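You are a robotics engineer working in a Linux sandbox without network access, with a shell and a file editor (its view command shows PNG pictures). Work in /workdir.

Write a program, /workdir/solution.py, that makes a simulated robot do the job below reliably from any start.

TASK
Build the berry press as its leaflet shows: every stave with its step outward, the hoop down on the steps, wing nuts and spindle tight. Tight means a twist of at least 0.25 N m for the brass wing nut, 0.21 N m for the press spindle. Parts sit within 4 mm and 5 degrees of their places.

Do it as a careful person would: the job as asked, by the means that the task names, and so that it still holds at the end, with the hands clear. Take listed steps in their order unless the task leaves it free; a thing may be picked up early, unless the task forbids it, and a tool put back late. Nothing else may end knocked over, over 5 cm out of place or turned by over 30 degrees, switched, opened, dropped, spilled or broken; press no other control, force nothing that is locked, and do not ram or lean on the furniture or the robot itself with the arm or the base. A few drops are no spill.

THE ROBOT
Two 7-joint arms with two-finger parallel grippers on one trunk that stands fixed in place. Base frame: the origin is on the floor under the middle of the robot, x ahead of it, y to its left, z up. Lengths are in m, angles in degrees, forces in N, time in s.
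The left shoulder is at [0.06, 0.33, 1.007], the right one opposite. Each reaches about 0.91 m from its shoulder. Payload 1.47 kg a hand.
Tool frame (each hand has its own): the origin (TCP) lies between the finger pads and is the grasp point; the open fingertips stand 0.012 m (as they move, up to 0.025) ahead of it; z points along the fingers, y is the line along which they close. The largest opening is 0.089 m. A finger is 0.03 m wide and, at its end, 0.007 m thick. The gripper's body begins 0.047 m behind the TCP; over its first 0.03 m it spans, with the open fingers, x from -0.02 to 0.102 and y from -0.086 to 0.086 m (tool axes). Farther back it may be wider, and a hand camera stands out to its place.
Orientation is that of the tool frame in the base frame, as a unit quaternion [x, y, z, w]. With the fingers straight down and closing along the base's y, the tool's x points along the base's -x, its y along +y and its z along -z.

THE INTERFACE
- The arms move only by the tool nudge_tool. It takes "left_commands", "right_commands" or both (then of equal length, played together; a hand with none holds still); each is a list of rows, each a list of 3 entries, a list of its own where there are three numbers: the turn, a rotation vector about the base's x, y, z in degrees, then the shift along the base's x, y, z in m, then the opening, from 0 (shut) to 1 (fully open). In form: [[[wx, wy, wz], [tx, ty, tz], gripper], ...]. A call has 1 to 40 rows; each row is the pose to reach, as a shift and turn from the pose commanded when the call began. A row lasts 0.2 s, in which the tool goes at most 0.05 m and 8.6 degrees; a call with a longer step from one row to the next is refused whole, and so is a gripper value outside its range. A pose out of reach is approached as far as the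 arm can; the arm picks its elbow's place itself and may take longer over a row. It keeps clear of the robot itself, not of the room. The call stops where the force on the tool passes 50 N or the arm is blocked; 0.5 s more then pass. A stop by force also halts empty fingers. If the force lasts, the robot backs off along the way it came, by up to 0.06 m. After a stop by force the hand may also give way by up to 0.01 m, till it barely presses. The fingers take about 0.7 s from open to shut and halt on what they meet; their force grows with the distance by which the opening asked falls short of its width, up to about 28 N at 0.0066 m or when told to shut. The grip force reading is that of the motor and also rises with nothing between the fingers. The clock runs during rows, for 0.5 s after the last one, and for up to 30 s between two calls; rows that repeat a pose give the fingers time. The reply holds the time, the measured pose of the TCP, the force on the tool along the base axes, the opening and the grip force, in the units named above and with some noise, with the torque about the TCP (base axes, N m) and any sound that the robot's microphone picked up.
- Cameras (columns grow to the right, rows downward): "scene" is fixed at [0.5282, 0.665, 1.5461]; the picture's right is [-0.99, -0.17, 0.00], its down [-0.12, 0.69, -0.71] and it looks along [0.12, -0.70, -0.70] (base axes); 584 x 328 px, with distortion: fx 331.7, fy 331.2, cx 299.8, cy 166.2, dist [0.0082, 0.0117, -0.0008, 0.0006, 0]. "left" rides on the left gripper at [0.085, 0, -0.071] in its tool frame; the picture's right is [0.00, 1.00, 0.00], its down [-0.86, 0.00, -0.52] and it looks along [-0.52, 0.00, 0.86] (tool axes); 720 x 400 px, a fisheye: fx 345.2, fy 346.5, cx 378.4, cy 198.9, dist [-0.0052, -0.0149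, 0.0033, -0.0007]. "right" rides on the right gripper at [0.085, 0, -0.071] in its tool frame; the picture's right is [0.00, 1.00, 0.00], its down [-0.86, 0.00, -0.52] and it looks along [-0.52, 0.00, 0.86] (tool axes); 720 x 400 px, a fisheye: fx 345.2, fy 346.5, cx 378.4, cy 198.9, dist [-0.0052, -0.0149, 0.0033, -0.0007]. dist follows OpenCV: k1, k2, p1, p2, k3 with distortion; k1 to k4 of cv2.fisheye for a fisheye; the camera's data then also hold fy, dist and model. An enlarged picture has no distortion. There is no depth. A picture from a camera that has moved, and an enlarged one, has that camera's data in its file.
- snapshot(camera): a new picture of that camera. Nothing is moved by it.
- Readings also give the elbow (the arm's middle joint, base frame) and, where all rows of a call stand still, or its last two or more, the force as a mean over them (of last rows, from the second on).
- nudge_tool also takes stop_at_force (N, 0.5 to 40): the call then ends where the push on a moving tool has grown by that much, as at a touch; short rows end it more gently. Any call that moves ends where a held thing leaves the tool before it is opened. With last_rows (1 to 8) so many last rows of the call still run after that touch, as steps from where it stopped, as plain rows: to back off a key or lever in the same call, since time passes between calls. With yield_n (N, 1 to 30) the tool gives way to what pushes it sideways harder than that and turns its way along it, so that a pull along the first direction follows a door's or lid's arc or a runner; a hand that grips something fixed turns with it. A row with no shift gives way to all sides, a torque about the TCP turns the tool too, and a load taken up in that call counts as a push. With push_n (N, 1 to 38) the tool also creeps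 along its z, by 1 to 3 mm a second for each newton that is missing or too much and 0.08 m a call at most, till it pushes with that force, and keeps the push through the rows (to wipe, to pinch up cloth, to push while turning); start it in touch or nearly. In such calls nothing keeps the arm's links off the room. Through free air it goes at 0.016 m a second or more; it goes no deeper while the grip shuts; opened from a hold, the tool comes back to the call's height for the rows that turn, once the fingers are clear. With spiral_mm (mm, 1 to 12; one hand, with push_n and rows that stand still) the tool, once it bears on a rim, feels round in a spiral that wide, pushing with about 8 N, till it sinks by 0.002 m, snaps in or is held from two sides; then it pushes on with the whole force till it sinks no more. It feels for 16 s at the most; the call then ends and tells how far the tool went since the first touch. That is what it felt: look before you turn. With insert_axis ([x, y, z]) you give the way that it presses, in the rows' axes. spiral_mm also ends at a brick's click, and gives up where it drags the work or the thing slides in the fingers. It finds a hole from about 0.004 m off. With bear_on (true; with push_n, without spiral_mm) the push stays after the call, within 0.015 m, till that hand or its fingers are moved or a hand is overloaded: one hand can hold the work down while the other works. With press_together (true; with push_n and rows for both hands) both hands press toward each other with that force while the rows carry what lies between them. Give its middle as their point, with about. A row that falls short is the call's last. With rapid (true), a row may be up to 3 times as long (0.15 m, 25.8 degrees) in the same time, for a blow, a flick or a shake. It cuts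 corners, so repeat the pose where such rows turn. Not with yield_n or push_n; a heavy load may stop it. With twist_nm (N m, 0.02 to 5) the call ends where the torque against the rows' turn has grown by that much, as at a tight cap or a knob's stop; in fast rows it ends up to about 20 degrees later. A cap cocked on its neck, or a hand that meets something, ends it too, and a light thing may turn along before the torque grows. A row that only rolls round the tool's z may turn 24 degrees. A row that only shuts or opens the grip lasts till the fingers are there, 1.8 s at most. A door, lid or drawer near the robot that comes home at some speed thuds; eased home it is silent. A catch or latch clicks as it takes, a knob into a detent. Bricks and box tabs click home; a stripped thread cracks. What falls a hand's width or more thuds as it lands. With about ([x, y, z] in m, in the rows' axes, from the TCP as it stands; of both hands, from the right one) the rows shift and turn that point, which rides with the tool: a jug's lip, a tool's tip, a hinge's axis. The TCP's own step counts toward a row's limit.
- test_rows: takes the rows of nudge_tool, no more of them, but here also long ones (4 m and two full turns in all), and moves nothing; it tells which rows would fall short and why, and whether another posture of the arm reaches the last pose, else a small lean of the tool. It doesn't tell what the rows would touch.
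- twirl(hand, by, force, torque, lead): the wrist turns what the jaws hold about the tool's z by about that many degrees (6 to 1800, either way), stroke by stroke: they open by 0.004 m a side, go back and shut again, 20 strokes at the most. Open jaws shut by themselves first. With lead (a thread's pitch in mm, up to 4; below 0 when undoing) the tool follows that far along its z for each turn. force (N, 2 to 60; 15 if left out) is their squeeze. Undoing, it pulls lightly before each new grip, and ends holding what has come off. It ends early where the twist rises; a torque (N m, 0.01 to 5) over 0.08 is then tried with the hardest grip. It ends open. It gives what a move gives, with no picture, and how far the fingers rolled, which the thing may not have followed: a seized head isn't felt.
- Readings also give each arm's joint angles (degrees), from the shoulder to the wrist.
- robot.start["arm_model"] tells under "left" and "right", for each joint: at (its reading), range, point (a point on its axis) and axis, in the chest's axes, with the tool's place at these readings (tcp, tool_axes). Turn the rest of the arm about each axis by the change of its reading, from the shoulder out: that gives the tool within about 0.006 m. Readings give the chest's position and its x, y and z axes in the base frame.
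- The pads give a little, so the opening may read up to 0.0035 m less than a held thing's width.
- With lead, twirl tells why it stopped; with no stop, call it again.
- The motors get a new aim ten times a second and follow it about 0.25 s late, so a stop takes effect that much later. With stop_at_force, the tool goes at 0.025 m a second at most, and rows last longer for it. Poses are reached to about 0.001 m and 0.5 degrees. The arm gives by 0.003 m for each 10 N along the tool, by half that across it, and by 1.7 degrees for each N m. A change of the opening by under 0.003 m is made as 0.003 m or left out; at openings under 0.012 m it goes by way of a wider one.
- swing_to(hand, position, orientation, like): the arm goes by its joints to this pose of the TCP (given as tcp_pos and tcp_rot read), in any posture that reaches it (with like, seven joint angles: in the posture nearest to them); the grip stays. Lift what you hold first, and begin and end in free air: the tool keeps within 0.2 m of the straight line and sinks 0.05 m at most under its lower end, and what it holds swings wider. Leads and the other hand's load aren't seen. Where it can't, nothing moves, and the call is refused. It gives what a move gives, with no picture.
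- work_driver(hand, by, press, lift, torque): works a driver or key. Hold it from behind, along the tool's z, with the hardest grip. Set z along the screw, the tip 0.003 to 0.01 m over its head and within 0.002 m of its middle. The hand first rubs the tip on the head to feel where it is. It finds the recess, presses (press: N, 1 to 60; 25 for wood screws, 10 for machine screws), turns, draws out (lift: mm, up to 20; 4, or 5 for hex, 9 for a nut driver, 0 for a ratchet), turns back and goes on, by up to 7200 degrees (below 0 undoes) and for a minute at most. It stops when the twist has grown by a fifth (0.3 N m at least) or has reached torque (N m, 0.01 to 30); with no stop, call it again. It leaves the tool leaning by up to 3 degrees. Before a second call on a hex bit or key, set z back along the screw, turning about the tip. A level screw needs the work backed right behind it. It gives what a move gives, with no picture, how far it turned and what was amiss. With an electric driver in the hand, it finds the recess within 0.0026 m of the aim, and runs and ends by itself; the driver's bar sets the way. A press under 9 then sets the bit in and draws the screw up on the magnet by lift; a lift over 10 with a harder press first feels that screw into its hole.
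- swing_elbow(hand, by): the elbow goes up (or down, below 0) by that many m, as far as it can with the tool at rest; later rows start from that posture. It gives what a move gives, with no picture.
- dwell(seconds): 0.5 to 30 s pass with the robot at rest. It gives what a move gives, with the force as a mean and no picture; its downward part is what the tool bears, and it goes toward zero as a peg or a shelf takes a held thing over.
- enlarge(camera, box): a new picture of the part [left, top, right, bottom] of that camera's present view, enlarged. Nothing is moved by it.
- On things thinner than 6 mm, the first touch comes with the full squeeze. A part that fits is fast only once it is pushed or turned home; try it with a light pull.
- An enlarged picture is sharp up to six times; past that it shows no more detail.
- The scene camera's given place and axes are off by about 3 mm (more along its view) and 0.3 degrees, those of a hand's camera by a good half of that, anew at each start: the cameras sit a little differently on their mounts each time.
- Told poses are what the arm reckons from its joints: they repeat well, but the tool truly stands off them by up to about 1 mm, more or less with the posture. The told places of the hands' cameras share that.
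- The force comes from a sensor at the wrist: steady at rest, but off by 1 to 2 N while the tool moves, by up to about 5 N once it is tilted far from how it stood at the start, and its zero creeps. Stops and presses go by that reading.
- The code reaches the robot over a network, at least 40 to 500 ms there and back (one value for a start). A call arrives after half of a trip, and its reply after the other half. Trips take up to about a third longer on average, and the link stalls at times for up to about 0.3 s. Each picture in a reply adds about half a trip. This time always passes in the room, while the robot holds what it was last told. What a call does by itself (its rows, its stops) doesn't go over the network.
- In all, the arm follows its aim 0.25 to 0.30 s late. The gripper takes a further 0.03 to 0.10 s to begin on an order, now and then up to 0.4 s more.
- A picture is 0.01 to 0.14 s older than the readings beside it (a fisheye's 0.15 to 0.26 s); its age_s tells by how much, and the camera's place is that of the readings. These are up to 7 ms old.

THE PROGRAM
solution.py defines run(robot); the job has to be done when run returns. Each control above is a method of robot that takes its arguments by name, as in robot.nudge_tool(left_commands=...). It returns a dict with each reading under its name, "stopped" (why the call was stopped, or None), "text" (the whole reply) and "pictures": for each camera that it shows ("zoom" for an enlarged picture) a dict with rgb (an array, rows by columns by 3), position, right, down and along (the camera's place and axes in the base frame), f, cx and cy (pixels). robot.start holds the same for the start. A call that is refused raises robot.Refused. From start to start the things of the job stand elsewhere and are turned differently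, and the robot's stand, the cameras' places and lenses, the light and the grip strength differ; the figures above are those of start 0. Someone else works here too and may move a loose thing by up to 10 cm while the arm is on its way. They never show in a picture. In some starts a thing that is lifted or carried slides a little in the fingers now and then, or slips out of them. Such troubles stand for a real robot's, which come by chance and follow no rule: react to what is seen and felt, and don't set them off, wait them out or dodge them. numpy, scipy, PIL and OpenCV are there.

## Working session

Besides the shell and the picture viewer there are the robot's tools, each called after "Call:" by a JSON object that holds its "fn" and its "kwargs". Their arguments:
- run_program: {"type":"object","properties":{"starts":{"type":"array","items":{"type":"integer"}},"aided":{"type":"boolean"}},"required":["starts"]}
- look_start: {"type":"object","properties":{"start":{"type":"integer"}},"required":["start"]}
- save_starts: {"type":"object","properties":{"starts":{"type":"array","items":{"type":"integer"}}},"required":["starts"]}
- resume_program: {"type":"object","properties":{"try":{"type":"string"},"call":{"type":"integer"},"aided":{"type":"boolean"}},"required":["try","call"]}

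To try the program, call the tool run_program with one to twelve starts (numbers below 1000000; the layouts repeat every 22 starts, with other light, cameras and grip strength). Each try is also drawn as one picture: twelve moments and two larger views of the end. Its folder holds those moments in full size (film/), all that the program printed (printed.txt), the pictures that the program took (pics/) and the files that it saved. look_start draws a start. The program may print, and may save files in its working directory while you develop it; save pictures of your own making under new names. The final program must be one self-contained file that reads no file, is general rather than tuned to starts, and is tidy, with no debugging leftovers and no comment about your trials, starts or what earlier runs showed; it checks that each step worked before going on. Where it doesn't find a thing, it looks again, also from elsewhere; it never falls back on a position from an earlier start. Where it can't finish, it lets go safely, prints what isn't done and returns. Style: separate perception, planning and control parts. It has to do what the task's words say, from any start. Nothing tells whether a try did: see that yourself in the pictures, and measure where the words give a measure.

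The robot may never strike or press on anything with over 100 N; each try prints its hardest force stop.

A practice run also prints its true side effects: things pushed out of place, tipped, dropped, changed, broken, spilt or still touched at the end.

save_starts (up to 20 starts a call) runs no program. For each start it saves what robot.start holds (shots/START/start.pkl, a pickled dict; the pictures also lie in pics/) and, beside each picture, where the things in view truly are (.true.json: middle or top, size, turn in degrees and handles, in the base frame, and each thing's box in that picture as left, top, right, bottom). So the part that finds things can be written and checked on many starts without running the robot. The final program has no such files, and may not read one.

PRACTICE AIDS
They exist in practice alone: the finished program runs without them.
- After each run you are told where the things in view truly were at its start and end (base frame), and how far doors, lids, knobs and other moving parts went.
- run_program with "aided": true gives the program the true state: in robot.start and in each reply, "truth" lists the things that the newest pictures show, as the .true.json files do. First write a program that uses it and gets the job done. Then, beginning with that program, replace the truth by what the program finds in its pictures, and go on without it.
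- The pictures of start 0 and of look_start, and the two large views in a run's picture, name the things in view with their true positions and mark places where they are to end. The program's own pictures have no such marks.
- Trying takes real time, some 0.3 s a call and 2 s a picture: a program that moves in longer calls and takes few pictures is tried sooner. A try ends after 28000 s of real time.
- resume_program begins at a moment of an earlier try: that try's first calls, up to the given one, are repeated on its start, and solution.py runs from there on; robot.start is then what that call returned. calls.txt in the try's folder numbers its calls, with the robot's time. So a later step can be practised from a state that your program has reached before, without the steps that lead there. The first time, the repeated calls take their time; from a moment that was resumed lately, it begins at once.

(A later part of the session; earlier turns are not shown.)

```bash
cd /workdir && ls && wc -l src/* && cat build.sh && cat src/30_perception.py
```

```text
build.sh
dev
mont.py
pics
runs
shots
solution.py
src
start0
tmp
   260 src/10_geometry.py
   185 src/20_kit.py
   323 src/30_perception.py
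   311 src/32_search.py
   111 src/40_arm.py
   366 src/42_planner.py
   210 src/50_control.py
   527 src/60_job.py
  2293 total
#!/bin/bash
# usage: build.sh [extra files appended]
cd /workdir; cat src/[1-9]*.py "$@" > solution.py; python -c "import ast;ast.parse(open('/workdir/solution.py').read())"; wc -l solution.py
# ======================================================================================================================
# Perception
# ======================================================================================================================

class Thing:
    """A shape with the pose at which it is believed to be."""

    def __init__(self, kind, pose, shape=None):
        self.kind, self.pose, self.shape = kind, pose, shape or kind.shape
        self.likeness = 0.0

    def at(self, pose):
        return Thing(self.kind, pose, self.shape)

    @property
    def middle(self):
        return apply(self.pose, self.shape.middle)


class View:
    """An enlarged (undistorted) picture. `mount` corrects the told camera pose; `fingers` hide part of it."""

    def __init__(self, picture, mount, fingers=()):
        self.rgb = picture["rgb"]
        self.told = frame(picture["position"], picture["down"], picture["along"])
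        self.pose = self.told @ mount
        self.focal = picture["f"]
        self.centre = np.array([picture["cx"], picture["cy"]]) - 0.5
        self.fingers = list(fingers)
        smooth = cv2.GaussianBlur(self.rgb.astype(np.float32), (0, 0), 0.8)
        self.tone = np.log(smooth + 0.25 * smooth.mean() + 1)

    @property
    def eye(self):
        return self.pose[:3, 3]

    def clear(self):
        """1 where the picture is not taken up by the fingers, else 0."""
        return self.beside(self.fingers, 4)

    def beside(self, things, margin):
        """1 where the picture is more than `margin` pixels away from the things, else 0."""
        mask = np.ones(self.rgb.shape[:2], np.uint8)
        for thing in things:
            for solid in thing.shape.solids:
                corners = apply(thing.pose, solid.corners)
                if ((corners - self.eye) @ self.pose[:3, 2]).min() > 10 * MM:
                    cv2.fillConvexPoly(mask, cv2.convexHull(self.project(corners).astype(np.int32)), 0)
        return cv2.erode(mask, None, iterations=margin)

    def hues(self):
        """Logarithmic lightness against the whole picture, and redness and yellowness against the grey fingers."""
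        red, green, blue = cv2.split(np.log(cv2.blur(self.rgb, (3, 3)).astype(np.float32) + 8))
        light, redness, yellowness = (red + green) / 2, red - green, green - blue
        grey = cv2.dilate(self.clear, None, iterations=14) == 0
        return light - np.median(light[self.clear > 0]), redness - np.median(redness[grey]), yellowness - np.median(yellowness[grey])

    def colours(self):
        """For each colour of the kit, how much each pixel looks like it, in per cent."""
        light, redness, yellowness = self.hues()
        brass = ramp(yellowness - redness, 0.25, 0.45) * ramp(redness, -0.22, -0.14)
        shares = {"red": ramp(redness - yellowness, 0.06, 0.2), "brass": brass,
                  "wood": ramp(yellowness, 0.08, 0.16) * ramp(redness + yellowness, 0.24, 0.34) * (1 - brass) * ramp(light, -0.9, -0.5),
                  "pale": ramp(light, 0.12, 0.28) * ramp(yellowness, 0.1, 0.18),
                  "steel": ramp(np.abs(redness + 0.05) + np.abs(yellowness + 0.04), 0.29, 0.15) * ramp(light, -0.6, -0.1),
                  "black": ramp(light, -0.1, -0.45) * ramp(np.abs(redness - yellowness), 0.3, 0.15)}
        return {colour: (100 * share).astype(np.uint8) for colour, share in shares.items()}

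    def project(self, points):
        local = apply(inverse(self.pose), points)
        return local[..., :2] / np.maximum(local[..., 2:], 1e-3) * self.focal + self.centre

    def covers(self, pixels, border=4):
        return ((pixels >= border) & (pixels < np.array(self.rgb.shape[1::-1]) - border)).all(-1)

    def hidden(self, points, things, margin=0.7 * MM):
        hidden = np.zeros(len(points), bool)
        middles, radii = np.reshape([thing.middle for thing in things], (-1, 3)), np.array([thing.shape.radius for thing in things])
        for thing in itertools.compress(things, in_line(middles, radii + margin, points, self.eye).any(1)):
            back = inverse(thing.pose)
            hidden |= thing.shape.hides(apply(back, points), apply(back, self.eye), margin)
        return hidden

    def edges_of(self, thing, others):
        """Indices of the thing's edge points that this picture shows."""
        index = thing.shape.outline(apply(inverse(thing.pose), self.eye))
        points = apply(thing.pose, thing.shape.points[index])
        end_on = np.abs((unit(points - self.eye) * (thing.shape.tangents[index] @ thing.pose[:3, :3].T)).sum(1)) > 0.985
        others = [other for other in [*others, *self.fingers] if other is not thing]
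        return index[self.covers(self.project(points)) & ~end_on & ~self.hidden(points, others)]


def sample_image(image, pixels):
    pixels = pixels.astype(np.float32)
    return cv2.remap(image, pixels[..., 0], pixels[..., 1], cv2.INTER_LINEAR, borderMode=cv2.BORDER_REPLICATE)


class EdgeMatch:
    """For each visible edge point of a thing, the strongest picture edges within reach across it."""

    CHOICES = 4
    FAINTEST = 0.022

    def __init__(self, view, thing, others, reach):
        self.view = view
        index = view.edges_of(thing, others)
        self.points = thing.shape.points[index]
        if not len(index):
            return
        points = apply(thing.pose, self.points)
        pixels = view.project(points)
        along = unit(view.project(points + MM * thing.shape.tangents[index] @ thing.pose[:3, :3].T) - pixels)
        self.across = along[:, ::-1] * [1, -1]
        self.scale = view.focal / max(50 * MM, np.median((points - view.eye) @ view.pose[:3, 2]))
        half = int(max(3, reach * self.scale)) + 2
        offsets = np.arange(-half, half + 1.0)
        line = pixels[:, None] + offsets[:, None] * self.across[:, None]
        profile = np.mean([sample_image(view.tone, line + step * along[:, None]) for step in (-3, -1.5, 0, 1.5, 3)], 0)
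        slope = norm(profile[:, 2:] - profile[:, :-2], axis=2) / 2
        before, here, after = slope[:, :-2], slope[:, 1:-1], slope[:, 2:]
        peak = np.where((here > before) & (here >= after) & (here > self.FAINTEST), here, 0)
        place = offsets[2:-2] + 0.5 * (before - after) / np.minimum(before - 2 * here + after, -1e-9)
        best = np.argsort(-peak, axis=1)[:, :self.CHOICES]
        peak = np.take_along_axis(peak, best, 1)
        self.strength = peak / (peak + 0.08)
        self.places = np.where(peak > 0, np.take_along_axis(place, best, 1), 0) + (pixels * self.across).sum(1)[:, None]

    def misses(self, pose, width):
        """Signed distance from each point to its likeliest edge, and how far that edge can be trusted."""
        here = (self.view.project(apply(pose, self.points)) * self.across).sum(1)
        miss = (self.places - here[:, None]) / self.scale
        trust = self.strength * np.exp(-0.5 * (miss / max(width, 0.7 / self.scale)) ** 2)
        best = np.arange(len(miss)), trust.argmax(1)
        return miss[best], trust[best]

    def gradient(self, pose):
        """The points in the base frame, and the direction in which moving each lessens its miss."""
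        points = apply(pose, self.points)
        local = apply(inverse(self.view.pose), points)
        sideways = np.column_stack([self.across, -(self.across * local[:, :2]).sum(1) / local[:, 2]])
        return points, sideways * (self.view.focal / self.scale / local[:, 2:]) @ self.view.pose[:3, :3].T


def match_edges(thing, views, others, reach):
    matches = [EdgeMatch(view, thing, others, reach) for view in views]
    return [match for match in matches if len(match.points)]


def agreement(thing, views, others=(), width=0.5 * MM):
    """How well the pictures bear out the thing's edges, from 0 to 1."""
    trust = [match.misses(thing.pose, width)[1] for match in match_edges(thing, views, others, 3 * width)]
    return float(np.minimum(np.concatenate(trust) / 0.5, 1).mean()) if sum(map(len, trust)) > 15 else 0.0


def fit_pose(thing, views, others=(), reach=4 * MM, slack=(10, 10, 10, 10, 10, 10), pivot=None, finest=0.25 * MM):
    """Moves the thing till its edges lie on those in the pictures; returns their agreement.

    `slack` tells how far it may be off: in millimetres along, then in degrees about, the axes of the pivot.
    """
    pivot = shift(thing.middle) if pivot is None else pivot
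    start = inverse(pivot) @ thing.pose
    stiffness = np.diag(1 / np.concatenate([np.array(slack[:3]) * MM, np.radians(slack[3:])]) ** 2)
    change = np.zeros(6)
    width = reach / 2
    while True:
        matches = match_edges(thing, views, others, 2.5 * width)
        for _ in range(6):
            curvature, pull = stiffness.copy(), -stiffness @ change
            for match in matches:
                miss, trust = match.misses(thing.pose, width)
                points, gradient = match.gradient(thing.pose)
                lever = np.cross(points - apply(pivot, change[:3]), gradient)
                jacobian = np.hstack([gradient @ pivot[:3, :3], lever @ pivot[:3, :3]])
                weighted = jacobian.T * trust / (4 * width) ** 2
                curvature += weighted @ jacobian
                pull += weighted @ miss
            change += np.linalg.solve(curvature, pull)
            thing.pose = pivot @ shift(change[:3]) @ turn(np.degrees(change[3:])) @ start
        if width <= finest * 1.01:
            return agreement(thing, views, others)
        width = max(finest, width / 2)


def best_fit(thing, poses, views, others, slack, pivot=None):
    """Fits the thing from the most promising of many poses; returns its agreement with the pictures."""
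    others = [other for other in others if other is not thing]
    trials = sorted(map(thing.at, poses), key=lambda trial: -agreement(trial, views, others, 1.5 * MM))[:4]
    scores = [fit_pose(trial, views, others, 4 * MM, slack, pivot) for trial in trials]
    thing.pose = trials[np.argmax(scores)].pose
    return max(scores)


def edges_shown(thing, views, others):
    return sum(len(view.edges_of(thing, others)) for view in views)


def sunk(thing, others):
    """How deep a thing would reach into the table or into the other things; below 0, how far it would be from them."""
    points = apply(thing.pose, np.vstack([thing.shape.corners, thing.shape.skin[::10]]))
    near = [other for other in others if other is not thing and norm(other.middle - thing.middle) < other.shape.radius + thing.shape.radius]
    return max([TABLE - points[:, 2].min(), *(-other.shape.distance(apply(inverse(other.pose), points)).min() for other in near)])


def shake(thing, views, others, gain):
    """Frees a fit that is stuck near the true pose, if fitting anew from all around it gains enough; returns the agreement."""
    def merit(trial):
        return agreement(trial, views, others) * min(1, edges_shown(trial, views, others) / least) * ramp(sunk(trial, others), 14 * MM, 2 * MM)

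    others, chance = [other for other in others if other is not thing], np.random.default_rng(0)
    best, least = thing, 0.8 * edges_shown(thing, views, others) + 1
    for spread in (1, 0.5, 0, 1, 0.5):
        nudged = [displaced(best.pose, chance.normal(0, 6 * spread, 3), chance.normal(0, 3 * MM * spread, 3)) for _ in range(60)]
        rival = thing.at(best.pose)
        best_fit(rival, nudged if spread else [best.pose @ turn(Z * roll) for roll in range(-90, 90, 10)], views, others, (3, 3, 3, 5, 5, 5))
        best = max(best, rival, key=merit)
    if merit(best) > merit(thing) + gain:
        thing.pose = best.pose if thing.kind.period else frame(best.pose[:3, 3], thing.pose[:3, 1], best.pose[:3, 2])
    return agreement(thing, views, others)


def tell_ends(stave, views, others, margin):
    """Turns a stave round, or end for end, if its step and its foot show that way by a margin of edge points."""
    def evidence(way):
        return (fit_pose(way, views, others, 2 * MM, [1] * 6) - 0.5) * edges_shown(way, views, others)

    others, middle = [other for other in others if other is not stave], shift(stave.shape.middle)
    ways = [stave.at(stave.pose @ middle @ turn(axis * 180) @ inverse(middle)) for axis in (Z * 0, X, Y, Z)]
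    best = np.argmax(list(map(evidence, ways)) + np.array([margin, 0, 0, 0]))
    if best:
        stave.pose = ways[best].pose


def refit(thing, views, others):
    """Corrects the pose of a thing at rest; returns its agreement with the pictures."""
    pose = lifted(thing.pose, max(0, TABLE - apply(thing.pose, thing.shape.corners)[:, 2].min()))
    rolls = np.arange(-12, 13, 4) if thing.kind.period else np.zeros(1)
    if is_upright(pose):
        return best_fit(thing, [pose @ turn(Z * roll) for roll in rolls], views, others, (4, 4, 0.5, 0.2, 0.2, 4))
    pitched = [displaced(pose, pitch * np.cross(Z, pose[:3, 2]), 0) for pitch in (0, -4, 4)]
    best_fit(thing, [pose @ turn(2 * Z * roll) for pose in pitched for roll in rolls], views, others, (4, 4, 1.5, 5, 5, 5))
    shake(thing, views, others, 0.05)
    if thing.kind is STAVE:
        tell_ends(thing, views, others, 0)
    return settle(thing, views, others)


def settle(thing, views, others):
    """Lays a thing on the table or the board in one of its rests, if that fits about as well; returns its agreement."""
    score, pivot, poses = agreement(thing, views, others), shift(thing.middle), []
    laid, others = thing.at(thing.pose), [other for other in others if other is not thing]
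    sight, foot = min((view.eye - thing.middle for view in views), key=norm), [[*thing.middle[:2], TABLE + BOARD_TOP / 2]]
    top = TABLE + BOARD_TOP * any(other.kind is BOARD and other.shape.contains(apply(inverse(other.pose), foot)) for other in others)
    for rest, twin in itertools.product(thing.kind.rests, thing.kind.twins):
        up = thing.pose[:3, :3] @ (rest @ twin)[2, :3]
        pose = pivot @ turn(unit(np.cross(up, Z)) * angle_between(up, Z)) @ inverse(pivot) @ thing.pose
        gap = apply(pose, thing.shape.corners)[:, 2].min() - top
        if up[2] > 0.6 and abs(gap) < 12 * MM:
            poses += [shift(-sight / sight[2] * gap) @ pose, lifted(pose, -gap)]
    rival = best_fit(laid, poses, views, others, (4, 4, 0.1, 0.1, 0.1, 4)) if poses else 0
    if rival > 0.85 * score and sunk(laid, others) < 2 * MM:
        thing.pose = laid.pose
    return max(score, rival)


def pinched(shape, hold):
    """A pose in the tool frame, shifted so that the pads meet the shape evenly, and the width between them."""
    x, y, z = apply(hold, shape.skin).T
    y = y[(np.abs(x) < 15 * MM) & (np.abs(z) < 24 * MM) & (np.abs(y) < 30 * MM)]
    return (shift(-Y * (y.min() + y.max()) / 2) @ hold, np.ptp(y)) if len(y) else (hold, np.inf)


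def fit_held(thing, tool, opening, views, others):
    """Corrects the pose of a thing between the fingers, in which it may have slid or swung; returns its agreement."""
    pads, hold = shift(Z * 0.015), inverse(tool) @ thing.pose
    score = fit_pose(thing, views, others, 3 * MM, (0.5, 0.3, 2, 0.3, 1, 0.3), tool @ pads)
    if min(agreement(thing, [view], others) for view in views) > 0.75:
        return score
    slides = [length * unit(-tool[2, :3] * [1, 0, 1]) + X * aside for length, aside, _ in box(range(-6, 34, 3), (-4, 0, 4), [0]) * MM]
    swings = [*(Y * angle for angle in (0, -70, -50, -30, -18, -10, -4, 4, 10, 18, 30, 50, 70)), X * 6, X * -6]
    holds = [pinched(thing.shape, pads @ turn(swing) @ shift(slide) @ inverse(pads) @ hold) for slide in slides for swing in swings]
    poses = [thing.pose, *(tool @ hold for hold, width in holds if abs(width - opening) < 6.5 * MM)]
    moved = thing.at(thing.pose)
    rival = best_fit(moved, poses, views, [other for other in others if other is not thing], (3, 2, 3, 3, 5, 1), tool @ pads)
    if rival > score + 0.05:
        thing.pose, score = moved.pose, rival
    return shake(thing, views, others, 0.12) if score < 0.75 and len(views) > 1 else score


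def fit_seated(thing, place, leeway, views, others):
    """Finds a thing that has settled in its place or up to `leeway` above it, maybe turned; returns its agreement."""
    base = frame(place[:3, 3], thing.pose[:3, 1], Z)
    yaws = range(0, 180, 12) if thing.kind in THREADS else [0]
    poses = [lifted(base, height) @ turn(Z * yaw) for height in np.arange(0, leeway, 4 * MM) for yaw in yaws]
    if thing.kind is HOOP:
        poses += [lifted(base, 1.3 * MM * lean) @ turn(bearing(angle) * lean) for lean in (4, 8) for angle in range(0, 360, 45)]
    lean = 0.4 if thing.kind in THREADS else 1
    return best_fit(thing, poses, views, others, (0.6, 0.6, 2, lean, lean, 6), place)


def align(view, landmark, others):
    """Corrects the pose of a view so that it shows a landmark where that is known to be; returns their agreement."""
    seen = landmark.at(landmark.pose)
    poses = [shift(view.pose[:3, :3] @ offset) @ landmark.pose for offset in box((-3, 0, 3), (-3, 0, 3), [0]) * MM]
    score = best_fit(seen, poses, [view], [other for other in others if other is not landmark], (3, 3, 0.5, 0.1, 0.1, 0.2),
                     frame(landmark.middle, view.pose[:3, 1], view.pose[:3, 2]))
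    view.pose = landmark.pose @ inverse(seen.pose) @ view.pose
    return score


def camera_mount(views):
    """The correction to the told pose of a hand's camera, from where the open fingers show in its views."""
    told = inverse(views[0].fingers[0].pose) @ views[0].told
    views = [copy.copy(view) for view in views]
    for view in views:
        view.pose, view.fingers = told, []
    tips, slack = Thing(None, np.eye(4), fingertips_shape()), (5, 5, 5, 0.05, 0.05, 0.05)
    trials = [tips.at(shift(told[:3, :3] @ offset)) for offset in box((-3, 0, 3), (-3, 0, 3), (-7, -3.5, 0, 3.5, 7)) * MM]
    tips = max(trials, key=lambda trial: fit_pose(trial, views, slack=slack, finest=0.15 * MM))
    return inverse(tips.pose @ told) @ told
```

```bash
cd /workdir && cat src/32_search.py && cat src/20_kit.py
```

```text
class Patch:
    """A rectangle of the table, divided into square cells."""

    def __init__(self, low, high, cell):
        self.low, self.cell = np.array(low[:2], float), cell
        self.size = tuple(2 * np.ceil((np.array(high[:2]) - self.low) / cell / 2).astype(int))

    def points(self, z):
        cells = np.moveaxis(np.indices(self.size), 0, -1)
        return np.dstack([self.low + cells * self.cell, np.full(self.size, z)])

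    def cells(self, points):
        cells = np.clip(np.rint((points[..., :2] - self.low) / self.cell), 0, np.array(self.size) - 1).astype(int)
        return cells[..., 0], cells[..., 1]

    def flattened(self, view, image, z):
        """An image of the view as it would lie on the level z."""
        back = inverse(view.pose)
        plane = np.column_stack([back[:3, 1] * self.cell, back[:3, 0] * self.cell, apply(back, [*self.low, z])])
        lens = np.array([[view.focal, 0, view.centre[0]], [0, view.focal, view.centre[1]], [0, 0, 1]])
        return cv2.warpPerspective(image, lens @ plane, self.size[::-1], flags=cv2.INTER_LINEAR | cv2.WARP_INVERSE_MAP)


class Search:
    """Finds parts in a patch by sliding their level edges and their colours over the views, each at its own height."""

    DIRECTIONS = 8
    LAYER = 3 * MM
    BORDER = 76

    def __init__(self, views, low, high, ground=None):
        self.views, self.patch = views, Patch(np.maximum(low[:2], WORK_AREA[0]), high, MM)
        self.on_table = ground.inland[ground.PATCH.cells(self.patch.points(0)[::2, ::2])] > 0 if ground else True
        self.layers = {}

    def _mean(self, measure, level):
        """A measure of the views, averaged over those that show each spot of a level, in cells of 2 mm."""
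        total, count = 0, 0.3
        for view in self.views:
            flatten = functools.partial(self.patch.flattened, view, z=TABLE + level * self.LAYER)
            seen = cv2.erode(flatten(view.clear), None, iterations=2)[::2, ::2]
            total += np.array([cv2.dilate(image, None)[::2, ::2] * seen for image in measure(view, flatten)])
            count += seen.astype(np.float32)
        return np.pad(total / count, ((0, 0), (self.BORDER,) * 2, (self.BORDER,) * 2))

    def _edges(self, level):
        def directed(view, flatten):
            tone = flatten(view.tone)
            dx, dy = (cv2.Sobel(tone, cv2.CV_32F, *order, scale=1 / 8) for order in ((0, 1), (1, 0)))
            doubled = [cv2.transform(product, np.ones((1, 3))) for product in (dx * dx - dy * dy, 2 * dx * dy)]
            power = cv2.magnitude(*doubled)
            direction = np.rint(cv2.phase(*doubled) * self.DIRECTIONS / (2 * np.pi)).astype(np.uint8) % self.DIRECTIONS
            strength = power / (power + 0.04 ** 2)
            return [strength * (direction == k) for k in range(self.DIRECTIONS)]

        if level not in self.layers:
            edges = self._mean(directed, level)
            edges = np.maximum(edges, 0.7 * np.maximum(np.roll(edges, 1, 0), np.roll(edges, -1, 0)))
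            self.layers[level] = np.rint(100 * edges - 60 * edges.mean(0)).astype(np.int8)
        return self.layers[level]

    def _colour(self, colour, level):
        return self._mean(lambda view, flatten: [flatten(view.colours[colour]).astype(np.float32)], level)[0].astype(np.int8)

    def _levels(self, points, coarseness=1):
        return np.rint((points[:, 2] - TABLE) / self.LAYER / coarseness).astype(int) * coarseness

    def _slide(self, images, points, yaw):
        rows, columns = np.array(self.patch.size) // 2
        total = np.zeros((rows, columns), np.int16)
        for image, (row, column, _) in zip(images, np.rint(apply(turn(Z * yaw), points) / (2 * MM)).astype(int) + self.BORDER):
            total += image[row:row + rows, column:column + columns]
        return total / np.float32(100 * len(points))

    def guesses(self, kind, rest, count):
        """The likeliest poses, with scores, of a part that rests in the given way."""
        shape = kind.shape
        index = shape.outline(apply(inverse(rest), [0.003, 0.002, 3]))
        index = index[np.abs(shape.tangents[index] @ rest[2, :3]) < 0.7]
        index = np.random.default_rng(0).permutation(index)[:90]
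        points, normals = apply(rest, shape.points[index]), heading(rest[:3, :3] @ shape.tangents[index].T) + 90
        edges = [self._edges(level) for level in self._levels(points)]
        colour_layer = functools.cache(self._colour)
        paint = [([colour_layer(colour, level) for level in self._levels(apply(rest, dots), 2)], apply(rest, dots))
                 for colour, dots in kind.paint]
        period = kind.period if abs(rest[2, 2]) > 0.99 else 360
        best, best_yaw = np.zeros((2, *np.array(self.patch.size) // 2), np.float32)
        for yaw in np.linspace(0, period, int(np.radians(period) * norm(points[:, :2], axis=1).max() / (5 * MM)) + 1, endpoint=False):
            directions = np.rint((normals + yaw) * self.DIRECTIONS / 180).astype(int) % self.DIRECTIONS
            score = self._slide([layer[direction] for layer, direction in zip(edges, directions)], points, yaw)
            for images, dots in paint:
                score *= self._slide(images, dots, yaw)
            best_yaw[score > best] = yaw
            best = np.maximum(best, score)
        peaks = np.argwhere((best == cv2.dilate(best, np.ones((7, 7)))) & (best > 0.03) & self.on_table)
        peaks = peaks[np.argsort(-best[tuple(peaks.T)])[:count]]
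        return [(best[tuple(peak)], shift([*self.patch.low + 2 * MM * peak, 0]) @ turn(Z * best_yaw[tuple(peak)]) @ rest) for peak in peaks]

    def find(self, kind, others, count=1, rests=None, heights=(0,)):
        """Up to `count` parts of a kind that are none of the other things, the surest first."""
        guesses = [guess for rest in rests or kind.rests for height in heights for guess in self.guesses(kind, lifted(rest, height), count + 5)]
        things = []
        for _, pose in sorted(guesses, key=lambda guess: -guess[0]):
            thing = Thing(kind, pose)
            rivals = sum(norm((thing.middle - other.middle)[:2]) < 20 * MM for other in things)
            if len(things) < 4 * count + 12 and rivals < 4 and can_lie(thing, others):
                things.append(thing)
        for thing in things:
            lean = 0.1 if thing.pose[2, 2] > 0.999 else 8
            fit_pose(thing, self.views, others, slack=(5, 5, 4, lean, lean, 8), finest=0.5 * MM)
            if lean > 1:
                settle(thing, self.views, others)
            thing.likeness = likeness(thing, self.views, others)
        found = distinct(things)
        for seed in range(2 * (not rests and kind in PARTS_LIST and kind is not PAN)):
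            if sum(thing.likeness > SURE for thing in found) < count:
                found = distinct(thing if thing.likeness > SURE else tumbled(thing, self.views, others, seed) for thing in found[:count + 4])
        return [thing for thing in found if thing.likeness > LEAST_LIKENESS][:count]


LEAST_LIKENESS, SURE = 0.33, 0.55
LEAST_AGREEMENT = 0.5
WORK_AREA = (0.44, -0.6), (1.0, 0.52)


def surest_first(things):
    return sorted(things, key=lambda thing: -thing.likeness)


def distinct(things):
    """The things, the surest first, without those that overlap a surer one."""
    kept = []
    for thing in surest_first(things):
        if not overlaps(thing, kept):
            kept.append(thing)
    return kept


def overlaps(thing, others):
    """Whether a good part of the thing would lie inside the others."""
    points = apply(thing.pose, np.vstack([dots for _, dots in thing.kind.paint]))
    return any((other.shape.distance(apply(inverse(other.pose), points)) < 0).mean() > 0.3
               or other.kind is thing.kind and norm((other.middle - thing.middle)[:2]) < 14 * MM
               for other in others if other is not thing)


def can_lie(thing, others):
    """Whether a thing would be neither inside the others nor up in the air."""
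    return not overlaps(thing, others) and sunk(thing, others) > -11 * MM


def likeness(thing, views, others):
    """How well the views bear out both the edges and the colours of a thing, from 0 to 1."""
    others = [other for other in others if other is not thing]
    shares = []
    for colour, points in thing.kind.paint:
        points, samples = apply(thing.pose, points), [[0]]
        for view in views:
            pixels = view.project(points)
            pixels = np.rint(pixels[view.covers(pixels) & ~view.hidden(points, [*others, *view.fingers])]).astype(int)
            samples.append(view.colours[colour][pixels[:, 1], pixels[:, 0]])
        shares.append(np.concatenate(samples).mean())
    return agreement(thing, views, others, 0.7 * MM) * min(1, min(shares) / 80)


def tumbled(thing, views, others, seed):
    """The best fit for a thing that may lean on something in any attitude; its colours narrow the attitudes down."""
    def colouring(attitudes, middles):
        shares = 1
        for (colour, dots), view in itertools.product(thing.kind.paint, views):
            points = (dots - thing.shape.middle) @ attitudes.transpose(0, 2, 1) + middles[:, None]
            shares *= 1 + sample_image(view.colours[colour], view.project(points)).mean(1) / 100
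        return shares

    views = [view for view in views if view.covers(view.project(thing.middle))]
    chance, poses = np.random.default_rng(seed), []
    for attitude in Rotation.from_quat(chance.normal(size=(150, 4))).as_matrix():
        middle = thing.middle
        for spread in (1, 0.5, 0.25, 0.15):
            attitudes = Rotation.from_rotvec(chance.normal(0, 20 * spread, (150, 3)), degrees=True).as_matrix() @ attitude
            middles = middle + chance.normal(0, 5 * MM * spread, (150, 3))
            k = np.argmax(colouring(attitudes, middles))
            attitude, middle = attitudes[k], middles[k]
        poses.append(frame(middle - attitude @ thing.shape.middle, attitude[:, 1], attitude[:, 2]))
    trials = [thing.at(thing.pose) for _ in range(3)]
    for k, trial in enumerate(trials):
        best_fit(trial, poses[k::3], views, others, (5, 5, 5, 15, 15, 15))
        trial.likeness = likeness(trial, views, others)
    return surest_first([thing, *(trial for trial in trials if can_lie(trial, others))])[0]


class Ground:
    """Where the table is, and how high the things on it stand that are no part of the kit."""

    PATCH = Patch((0.3, -0.75), (1.1, 0.65), 4 * MM)

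    def __init__(self, views, things):
        seen, bare, foreign, white = np.zeros((4, *self.PATCH.size))
        kit = np.zeros(self.PATCH.size, np.uint8)
        for thing in things:
            kit[self.PATCH.cells(thing.middle)] = 1
        kit = self._filled(cv2.convexHull(cv2.findNonZero(kit)))
        for view in views:
            visible = self.PATCH.flattened(view, view.clear * view.beside(things, 9), TABLE) > 0
            hues = self.PATCH.flattened(view, cv2.blur(cv2.merge(view.hues()), (5, 5)), TABLE)
            if (visible & kit).any():
                light, redness, yellowness = cv2.split(hues - np.median(hues[visible & kit], 0))
                seen += visible
                bare += visible & (np.hypot(redness, yellowness) < 0.1) & (light > -0.9) & (light < 0.25)
                foreign += visible & ((np.hypot(redness, yellowness) > 0.2) | (light > 0.55))
                white += visible & (light > 0.25) & (redness + yellowness < -0.2)
        wood = cv2.morphologyEx(((bare > 0.6 * seen) | kit).astype(np.uint8), cv2.MORPH_OPEN, disc(5))
        labels = cv2.connectedComponents(wood)[1]
        corners = cv2.boxPoints(cv2.minAreaRect(cv2.findNonZero(wood * (labels == np.bincount(labels[kit]).argmax()))))
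        table = self._filled(np.rint(corners).astype(np.int32))
        self.inland = cv2.distanceTransform(table.astype(np.uint8), cv2.DIST_L2, 5) * self.PATCH.cell
        blots = cv2.connectedComponents(cv2.morphologyEx((bare < 0.2 * seen).astype(np.uint8) * table, cv2.MORPH_OPEN, disc(2)))[1]
        large = np.bincount(blots.ravel())[blots] * self.PATCH.cell ** 2 > 0.015
        clutter = (np.isin(blots, blots[foreign > 0.6 * seen]) | large) & (blots > 0)
        sheets = cv2.morphologyEx((white > 0.7 * seen).astype(np.uint8), cv2.MORPH_OPEN, disc(1))
        sheets = cv2.morphologyEx(cv2.morphologyEx(sheets, cv2.MORPH_CLOSE, disc(10)), cv2.MORPH_OPEN, np.ones((2, 15)))
        self.heights = TABLE + np.maximum(0.025 * clutter, self._leaning(sheets * cv2.dilate(table.astype(np.uint8), disc(8))))

    def _filled(self, corners):
        return cv2.fillConvexPoly(np.zeros(self.PATCH.size, np.uint8), corners, 1) > 0

    def _leaning(self, sheets):
        """Heights of leaflets that stand on their near edges and lean away from the robot."""
        behind = np.cumsum(np.maximum.accumulate(sheets * (self.PATCH.points(0)[..., 0] > 0.65)), 0) * self.PATCH.cell
        return np.minimum(2.5 * behind, 0.27)

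    def from_edge(self, points):
        """How far inside the table's edge the outermost of the points lies."""
        return self.inland[self.PATCH.cells(np.asarray(points))].min()


def staves_in(rack, views, others):
    """The staves that stand in a rack, each turned the way that its step shows."""
    staves = [Thing(STAVE, levelled(rack.pose) @ shift(slot)) for slot in RACK_SLOTS]
    for stave in staves * 2:
        around = [other for other in [*others, rack, *staves] if other is not stave]
        ways = [Thing(STAVE, stave.pose @ turn(Z * angle)) for angle in (0, 180)]
        for way in ways:
            fit_pose(way, views, around, 2 * MM, (1, 1, 0.5, 0.3, 0.3, 1), finest=0.5 * MM)
            way.likeness = likeness(way, views, around)
        best = surest_first(ways)[0]
        stave.pose, stave.likeness = best.pose, best.likeness
    return staves


def find_kit(views):
    """The things of the kit that overhead views show."""
    search, things = Search(views, *WORK_AREA), []
    for kind in (PAN, HOOP, PLATE, BEAM):
        things += search.find(kind, things, rests=kind.rests[:1])
    racks = [(rack, staves_in(rack, views, things)) for rack in search.find(RACK, things, 3)]
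    for rack, staves in sorted(racks, key=lambda pair: -sum(stave.likeness for stave in pair[1]))[:2]:
        things += [rack, *(stave for stave in staves if stave.likeness > LEAST_LIKENESS)]
    things += search.find(BOARD, things)
    things += search.find(TUBE, things, 2, TUBE.rests[:1], [BOARD_TOP])
    things += search.find(SPINDLE, things, heights=[0, 0.7 * BOARD_TOP])
    things += search.find(NUT, things, 2, heights=[0, BOARD_TOP])
    for kind, count in missing_from(things).items():
        things += search.find(kind, things, count, heights=[0, BOARD_TOP])
    return things


def missing_from(things):
    short = {kind: count - sum(thing.kind is kind for thing in things) for kind, count in PARTS_LIST.items()}
    return {kind: count for kind, count in short.items() if count > 0}


def well_shown(thing, views, others):
    """Whether one of the views would show most of a thing."""
    return any(len(view.edges_of(thing, others)) > 0.6 * len(thing.shape.outline(apply(inverse(thing.pose), view.eye))) for view in views)


def track(search, movable, things, wanted):
    """Brings the wanted thing, and the other movable ones that a search's views show, up to date."""
    views, doubtful = search.views, []
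    for thing in sorted(movable, key=lambda thing: thing.kind in PARTS_LIST):
        if thing is not wanted and not well_shown(thing, views, things):
            continue
        before = thing.pose
        thing.likeness = max(2 * refit(thing, views, things) - 0.9, likeness(thing, views, things))
        if thing.likeness < LEAST_LIKENESS:
            thing.pose = before
        if thing.kind not in PARTS_LIST:
            if thing.likeness < LEAST_LIKENESS:
                adopt(thing, search.find(thing.kind, [other for other in things if other is not thing]), LEAST_LIKENESS + 0.1)
            for rider in (other for other in movable if other.kind in PARTS_LIST):
                if thing.shape.distance(apply(inverse(before) @ rider.pose, rider.shape.corners)).min() < 2 * MM:
                    rider.pose = thing.pose @ inverse(before) @ rider.pose
        elif thing.likeness < SURE:
            doubtful.append(thing)
    sure = [thing for thing in things if thing not in doubtful]
    for thing in surest_first(doubtful):
        if thing is wanted or thing.likeness < LEAST_LIKENESS:
            least = LEAST_LIKENESS + 0.1 if thing is wanted else SURE
            adopt(thing, search.find(thing.kind, sure, rests=thing.kind.rests[:1], heights=[0, BOARD_TOP]), least)
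            adopt(thing, search.find(thing.kind, sure, heights=[0, BOARD_TOP, RACK_TOP, PAN_TOP, BASKET_TOP, BEAM_TOP]), least)
        sure.append(thing)


def adopt(thing, finds, least):
    """Gives a thing the pose of a find that is clearly more like it."""
    for find in finds:
        if find.likeness > max(thing.likeness + 0.1, least):
            thing.pose, thing.likeness = find.pose, find.likeness


# ======================================================================================================================
# The kit and the gripper (the shapes are given in millimetres)
# ======================================================================================================================

Grip = collections.namedtuple("Grip", "point line width cost")


class Kind:
    """A kind of part.

    `paint` pairs colours with points inside the part that show them. `rests` are the pitch and roll of the other ways
    in which it can lie. It looks the same every `period` degrees about its z axis (0: it is round). Each of its `grips`
    is the point between the pads, the line along which they close, the part's width there, and a cost.
    """

    def __init__(self, name, shape, paint, period=360, rests=(), grips=(), flips=False):
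        self.name, self.shape, self.period = name, shape, period
        self.paint = [(colour, np.asarray(points, float) * MM) for colour, points in paint]
        self.rests = [self.resting(turn(X * pitch) @ turn(Z * roll)) for pitch, roll in [(0, 0), *rests]]
        self.twins = [turn(Z * angle) for angle in range(0, 360, period or 30)]
        if flips:
            self.twins += [shift(2 * shape.middle) @ turn(X * 180) @ twin for twin in self.twins]
        self.grips = [Grip(np.asarray(point, float) * MM, line, width * MM, cost) for point, line, width, cost in grips]

    def resting(self, turned):
        """The pose on the table, with the middle over the base's origin, of a part that is turned this way."""
        middle = apply(turned, self.shape.middle)
        return shift([-middle[0], -middle[1], TABLE - apply(turned, self.shape.corners)[:, 2].min()]) @ turned


def dotted(start, end, count=6):
    return np.linspace(start, end, count)


def pan_kind():
    """Origin on the table under its middle; the rods stand on the x axis, the spout points along -y."""
    corner = 1 / np.cos(np.radians(15))
    dish = [cylinder(99, 0, 12), *wall(58.3 * corner, 80.6 * corner, 12, 37.7, 12), *wall(96, 100, 12, 29.3, 15, 90)]
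    lugs = [box((side * 94, side * 125.6), (-13.5, 13.5), (6, 27.9)) for side in (-1, 1)]
    rods = [cylinder(4, 27.9, 147) + X * side * 112 for side in (-1, 1)]
    threads = [lathe((3.7, 147), (3.7, 169.8), (2.8, 171)) + X * side * 112 for side in (-1, 1)]
    spout = np.vstack([box((-21, 21), [-92], (6, 28)), box((-11, 11), [-119], (6, 17))])
    wedge = np.array([[63.3, -2.7, 37.7], [77.7, -6.5, 37.7], [77.7, 6.5, 37.7], [63.3, 2.7, 37.7]])
    marks = [circle(radius * corner, 37.7, 12) for radius in (58.3, 80.6)] + [circle(radius, 29.3, 30, 90) for radius in (94.8, 99.2)]
    marks += [apply(turn(Z * angle), wedge) for angle in range(0, 360, 30)]
    shape = Shape([*lugs, *threads], [(mark, Z) for mark in marks], [*dish, spout, *rods], spacing=4)
    return Kind("pan", shape, [("red", circle(90, 25, 12)), ("red", box((-5, 0, 5), (-109, -113), [15]))],
                grips=[(bearing(angle) * 69.4 + Z * 34, bearing(angle), 22.5, 0) for angle in range(15, 360, 30)])


def stave_kind():
    """Origin in the middle of its foot; the step faces +y."""
    lower = np.vstack([box((-11, 11), (-5.7, 5.7), [0]), box((-12.5, 12.5), (-7, 7), (3, 83))])
    upper = np.vstack([box((-12.5, 12.5), (-7, 1), (83, 93)), box((-12.5, 12.5), (-7, -3.5), [105])])
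    grips = [(Z * height, line, width, cost + extra) for height, cost in ((71, 0), (52, 1), (30, 4), (8, 5)) for line, width, extra in ((Y, 14, 0), (X, 25, 2))]
    return Kind("stave", Shape([lower, upper]), [("wood", dotted([0, 0, 35], [0, -4, 98]))],
                rests=[(90, roll) for roll in (0, 180, 90, -90)], grips=[*grips, ([0, -3, 95], X, 25, 7)])


def rack_kind():
    return Kind("rack", Shape([box((-55, 55), (-70, 70), (0, 23.5))], spacing=4), [("wood", box((-48, 0, 48), (-62, 0, 62), [21]))], 180)


def hoop_kind():
    marks = [(circle(radius, z, 96), facing) for radius in (72, 74.5) for z, facing in ((16, Z), (0, -Z))]
    shape = Shape([], marks, wall(72.5, 75, 0.2, 15.8, 24, 7.5), spacing=5)
    return Kind("hoop", shape, [("steel", circle(73.2, 15.5, 24))], 0, grips=[([73.2, 0, 12], X, 4, 0)])


def plate_kind():
    shape = Shape([cylinder(56.8, 0, 14), cylinder(22, 14, 18), cylinder(12, 18, 51.7)])
    return Kind("plate", shape, [("red", dotted(Z * 18, Z * 50)), ("wood", circle(42, 13, 10))], 0, [(140, 0)],
                [(Z * 34, Y, 24, 0), (Z * 46, Y, 24, 0.8)])


def tube_kind():
    shape = Shape([cylinder(8.85, 0, 101)], [(circle(5.6, 101, 24), Z), (circle(5.6, 0, 24), -Z)])
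    grips = [(Z * height, Y, 18, cost) for height, cost in ((72, 0), (88, 0.8), (50, 3))]
    return Kind("tube", shape, [("black", dotted(Z * 18, Z * 88, 8))], 0, [(90, 0)], grips, flips=True)


def board_kind():
    """The board with the pegs on which the tubes stand."""
    bodies = [box((-145, 145), (-28, 28), (0, 10)), cylinder(16, 10, 48) + X * 110.5]
    shape = Shape(bodies, [(circle(7.7, 48, 16) + X * 110.5, Z)], [cylinder(3.5, 10, 34) + X * x for x in (-14.7, 40.2)], spacing=4)
    return Kind("board", shape, [("pale", box((-135, -70, 0, 70, 135), (-19, 19), [9]))])


def beam_kind():
    """Origin in the middle of its underside, its length along x."""
    marks = [(circle(8.7, 28, 24), Z), *((circle(4.65, 22, 16) + X * side * 112, Z) for side in (-1, 1))]
    shape = Shape([box((-127.8, 127.8), (-16, 16), (0, 22)), cylinder(14.8, 22, 28)], marks, spacing=4)
    paint = [("wood", box((-122, -90, -50, 50, 90, 122), (-7, 7), [18])), ("brass", circle(12, 27, 8))]
    grips = [(Z * 13, Y, 32, 0), (Z * 14, Z, 28, 2), ([40, 0, 13], Y, 32, 8), (Z * 18.5, Y, 32, 8)]
    return Kind("beam", shape, paint, 180, [(90, 0), (177, 90)], grips)


def nut_kind():
    """Origin in the middle of its seat, the wings along x."""
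    wing = [(8, 3), (19, 8), (22.7, 16), (21.2, 23), (15.2, 23), (8, 13)]
    wings = [[(side * x, y, z) for x, z in wing for y in (-2, 2)] for side in (-1, 1)]
    shape = Shape([cylinder(9.9, 0, 13), *wings], [(circle(4.15, 13, 16), Z), (circle(4.15, 0, 16), -Z)], spacing=1.5)
    paint = [("brass", [*circle(7, 8, 6), *box((-14, 14), [0], [12]), *box((-18, 18), [0], [18])])]
    grips = [(Z * 8.5, bearing(90 + skew), 20, abs(skew) / 15) for skew in (0, -12, 12, -24, 24)]
    grips += [(Z * 16, X, 45.5, 3), *((Z * 16, bearing(skew), 44, 5) for skew in (-19.5, 19.5))]
    grips += [([16, 0, 19], Y, 4, 6), ([27, 0, 16], Y, 4, 6)]
    return Kind("wing nut", shape, paint, 180, [(90, 19.5), (90, -19.5), (128, 0)], grips)


def spindle_kind():
    """Origin under its head, the shaft down the z axis, the tommy bar along x."""
    tommy = cylinder(5, -29, 29)[:, ::-1] + Z * 18
    pin = lathe((5.8, -30), (5.8, -80), (3.8, -83))
    shape = Shape([cylinder(11.8, 0, 25.5), tommy, cylinder(6.7, -30, 0), pin], spacing=2)
    paint = [("red", box((-6, 6), [0], (5, 12, 20))), ("steel", [*dotted(Z * -35, Z * -76), *box((-25, -18, 18, 25), [0], [18])])]
    grips = [(Z * 16, Y, 23.6, 0), *((Z * -22, bearing(skew), 13.6, 0) for skew in (0, -12, 12, -24, 24)), (Z * -48, X, 11.6, 3)]
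    grips += [(bearing(angle) * 12.5 + Z * 12.7, Z, 25.5, 7) for angle in range(45, 136, 15)]
    return Kind("spindle", shape, paint, 180, [*((85.5, roll) for roll in (0, -8, 8, -16, 16)), (180, 0)], grips)


PAN, STAVE, RACK, HOOP, PLATE = pan_kind(), stave_kind(), rack_kind(), hoop_kind(), plate_kind()
TUBE, BOARD, BEAM, NUT, SPINDLE = tube_kind(), board_kind(), beam_kind(), nut_kind(), spindle_kind()
PARTS_LIST = {PAN: 1, STAVE: 12, HOOP: 1, PLATE: 1, TUBE: 2, BEAM: 1, NUT: 2, SPINDLE: 1}
BOARD_TOP, RACK_TOP, PAN_TOP, BASKET_TOP, BEAM_TOP = np.array([10, 23.5, 37.7, 121.5, 151]) * MM
RODS = box((-112, 112), [0], [0]) * MM
POCKET_RADIUS = 69.3 * MM
RACK_SLOTS = box((-28, 28), (-48, 0, 48), [7.7]) * MM

Seat = collections.namedtuple("Seat", "name kind pose entry gap", defaults=[0.0])
Thread = collections.namedtuple("Thread", "pitch twist")
THREADS = {NUT: Thread(1.25 * MM, 0.25), SPINDLE: Thread(2 * MM, 0.21)}


def leaflet_seats():
    """Where each part goes in the pan's frame, in the leaflet's order.

    A part first meets the press at `entry` above its place, and is let go at `gap` above it.
    """
    pockets = [turn(Z * (15 + 30 * k)) @ shift([0, POCKET_RADIUS, 0.0165]) for k in range(12)]
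    return [*(Seat(f"stave {k + 1}", STAVE, pose, 0.0215) for k, pose in enumerate(pockets)),
            Seat("hoop", HOOP, shift(Z * 0.0995), 0.03, 0.022),
            Seat("plate", PLATE, shift(Z * 0.0165), 0.105, 0.012),
            *(Seat(f"tube {k + 1}", TUBE, shift(rod + Z * 0.028), 0.143, 0.02) for k, rod in enumerate(RODS)),
            Seat("beam", BEAM, shift(Z * 0.129), 0.042),
            *(Seat(f"wing nut {k + 1}", NUT, shift(rod + Z * 0.151), 0.02, 0.008) for k, rod in enumerate(RODS)),
            Seat("spindle", SPINDLE, shift(Z * 0.157), 0.083, 0.048)]


def sits(part, place, leeway=0.0):
    """Whether a part is in its place, or no more than `leeway` above it."""
    local = inverse(place) @ part.pose
    offset = apply(local, part.shape.middle) - part.shape.middle
    upright = abs(local[2, 2]) if part.kind is TUBE else local[2, 2]
    facing = part.kind is not STAVE or local[1, 1] > 0.98
    return norm(offset[:2]) < 4 * MM and -5 * MM < offset[2] < 3.5 * MM + leeway and upright > np.cos(np.radians(5)) and facing


def fingertips_shape():
    """The lines that the open fingers show to their own camera, in the tool frame."""
    lines = [[(16.7, 51.4, 5), (16.7, 51.4, -30)], [(15.2, 46.5, 10.5), (15.2, 50.5, 10.5)],
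             [(10, 44.4, 11), (-10, 44.4, 11)], [(-14.3, 44.4, 5), (-14.3, 44.4, -22)]]
    return Shape([], [(np.array(line) * [1, side, 1], -Z) for line in lines for side in (-1, 1)], [cylinder(1, -99, -98)], spacing=2)


def fingertip(width):
    """How far the fingertips stand ahead of the tool's origin at an opening."""
    return np.sqrt(0.0547 ** 2 - (width / 2 - 0.009) ** 2) - 0.0297


@functools.cache
def gripper_shape(opening):
    """The gripper with its camera in the tool frame, at an opening in whole millimetres."""
    half, tip = opening / 2, fingertip(opening * MM) / MM
    knuckle = min(half + 52, 86)
    finger = [np.vstack([box((-16, 16), (half, half + 7), (tip - 46, tip - 2.5)), box((-13.5, 13.5), (half, half + 7), [tip])]),
              box((-10, 10), (half + 6, half + 12.5), (tip - 46, tip - 11)),
              np.vstack([box((-16, 16), (half, half + 16), (tip - 42, tip - 54)), box((-16, 16), (12, 28), [-47])]),
              np.vstack([box((-10, 10), [half + 16], [tip - 44]), box((-7, 7), [knuckle], (tip - 68, tip - 86)), box((-10, 10), [30], [-75])])]
    sections = [[(-45, 19, 46), (-55, 20.5, 53), (-77, 20.5, 53)], [(-77, 25.5, 53), (-100, 29, 52), (-145, 37, 48)]]
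    body = [np.vstack([box((-x * a, x * a), (-y * b, y * b), [z]) for z, x, y in part for a, b in ((1, 0.75), (0.55, 1))]) for part in sections]
    stalk = np.vstack([box((78, 96), (-6, 6), [-92]), box([30], (-6, 6), (-118, -136))])
    fittings = [box((-57, -25), (-22, 22), (-120, -81)), box((76, 106), (-14, 14), (-98, -65)), stalk, cylinder(44, -280, -145)]
    return Shape([part * [1, side, 1] for part in finger for side in (-1, 1)], plain=[*body, *fittings], spacing=4, pores=5)
```

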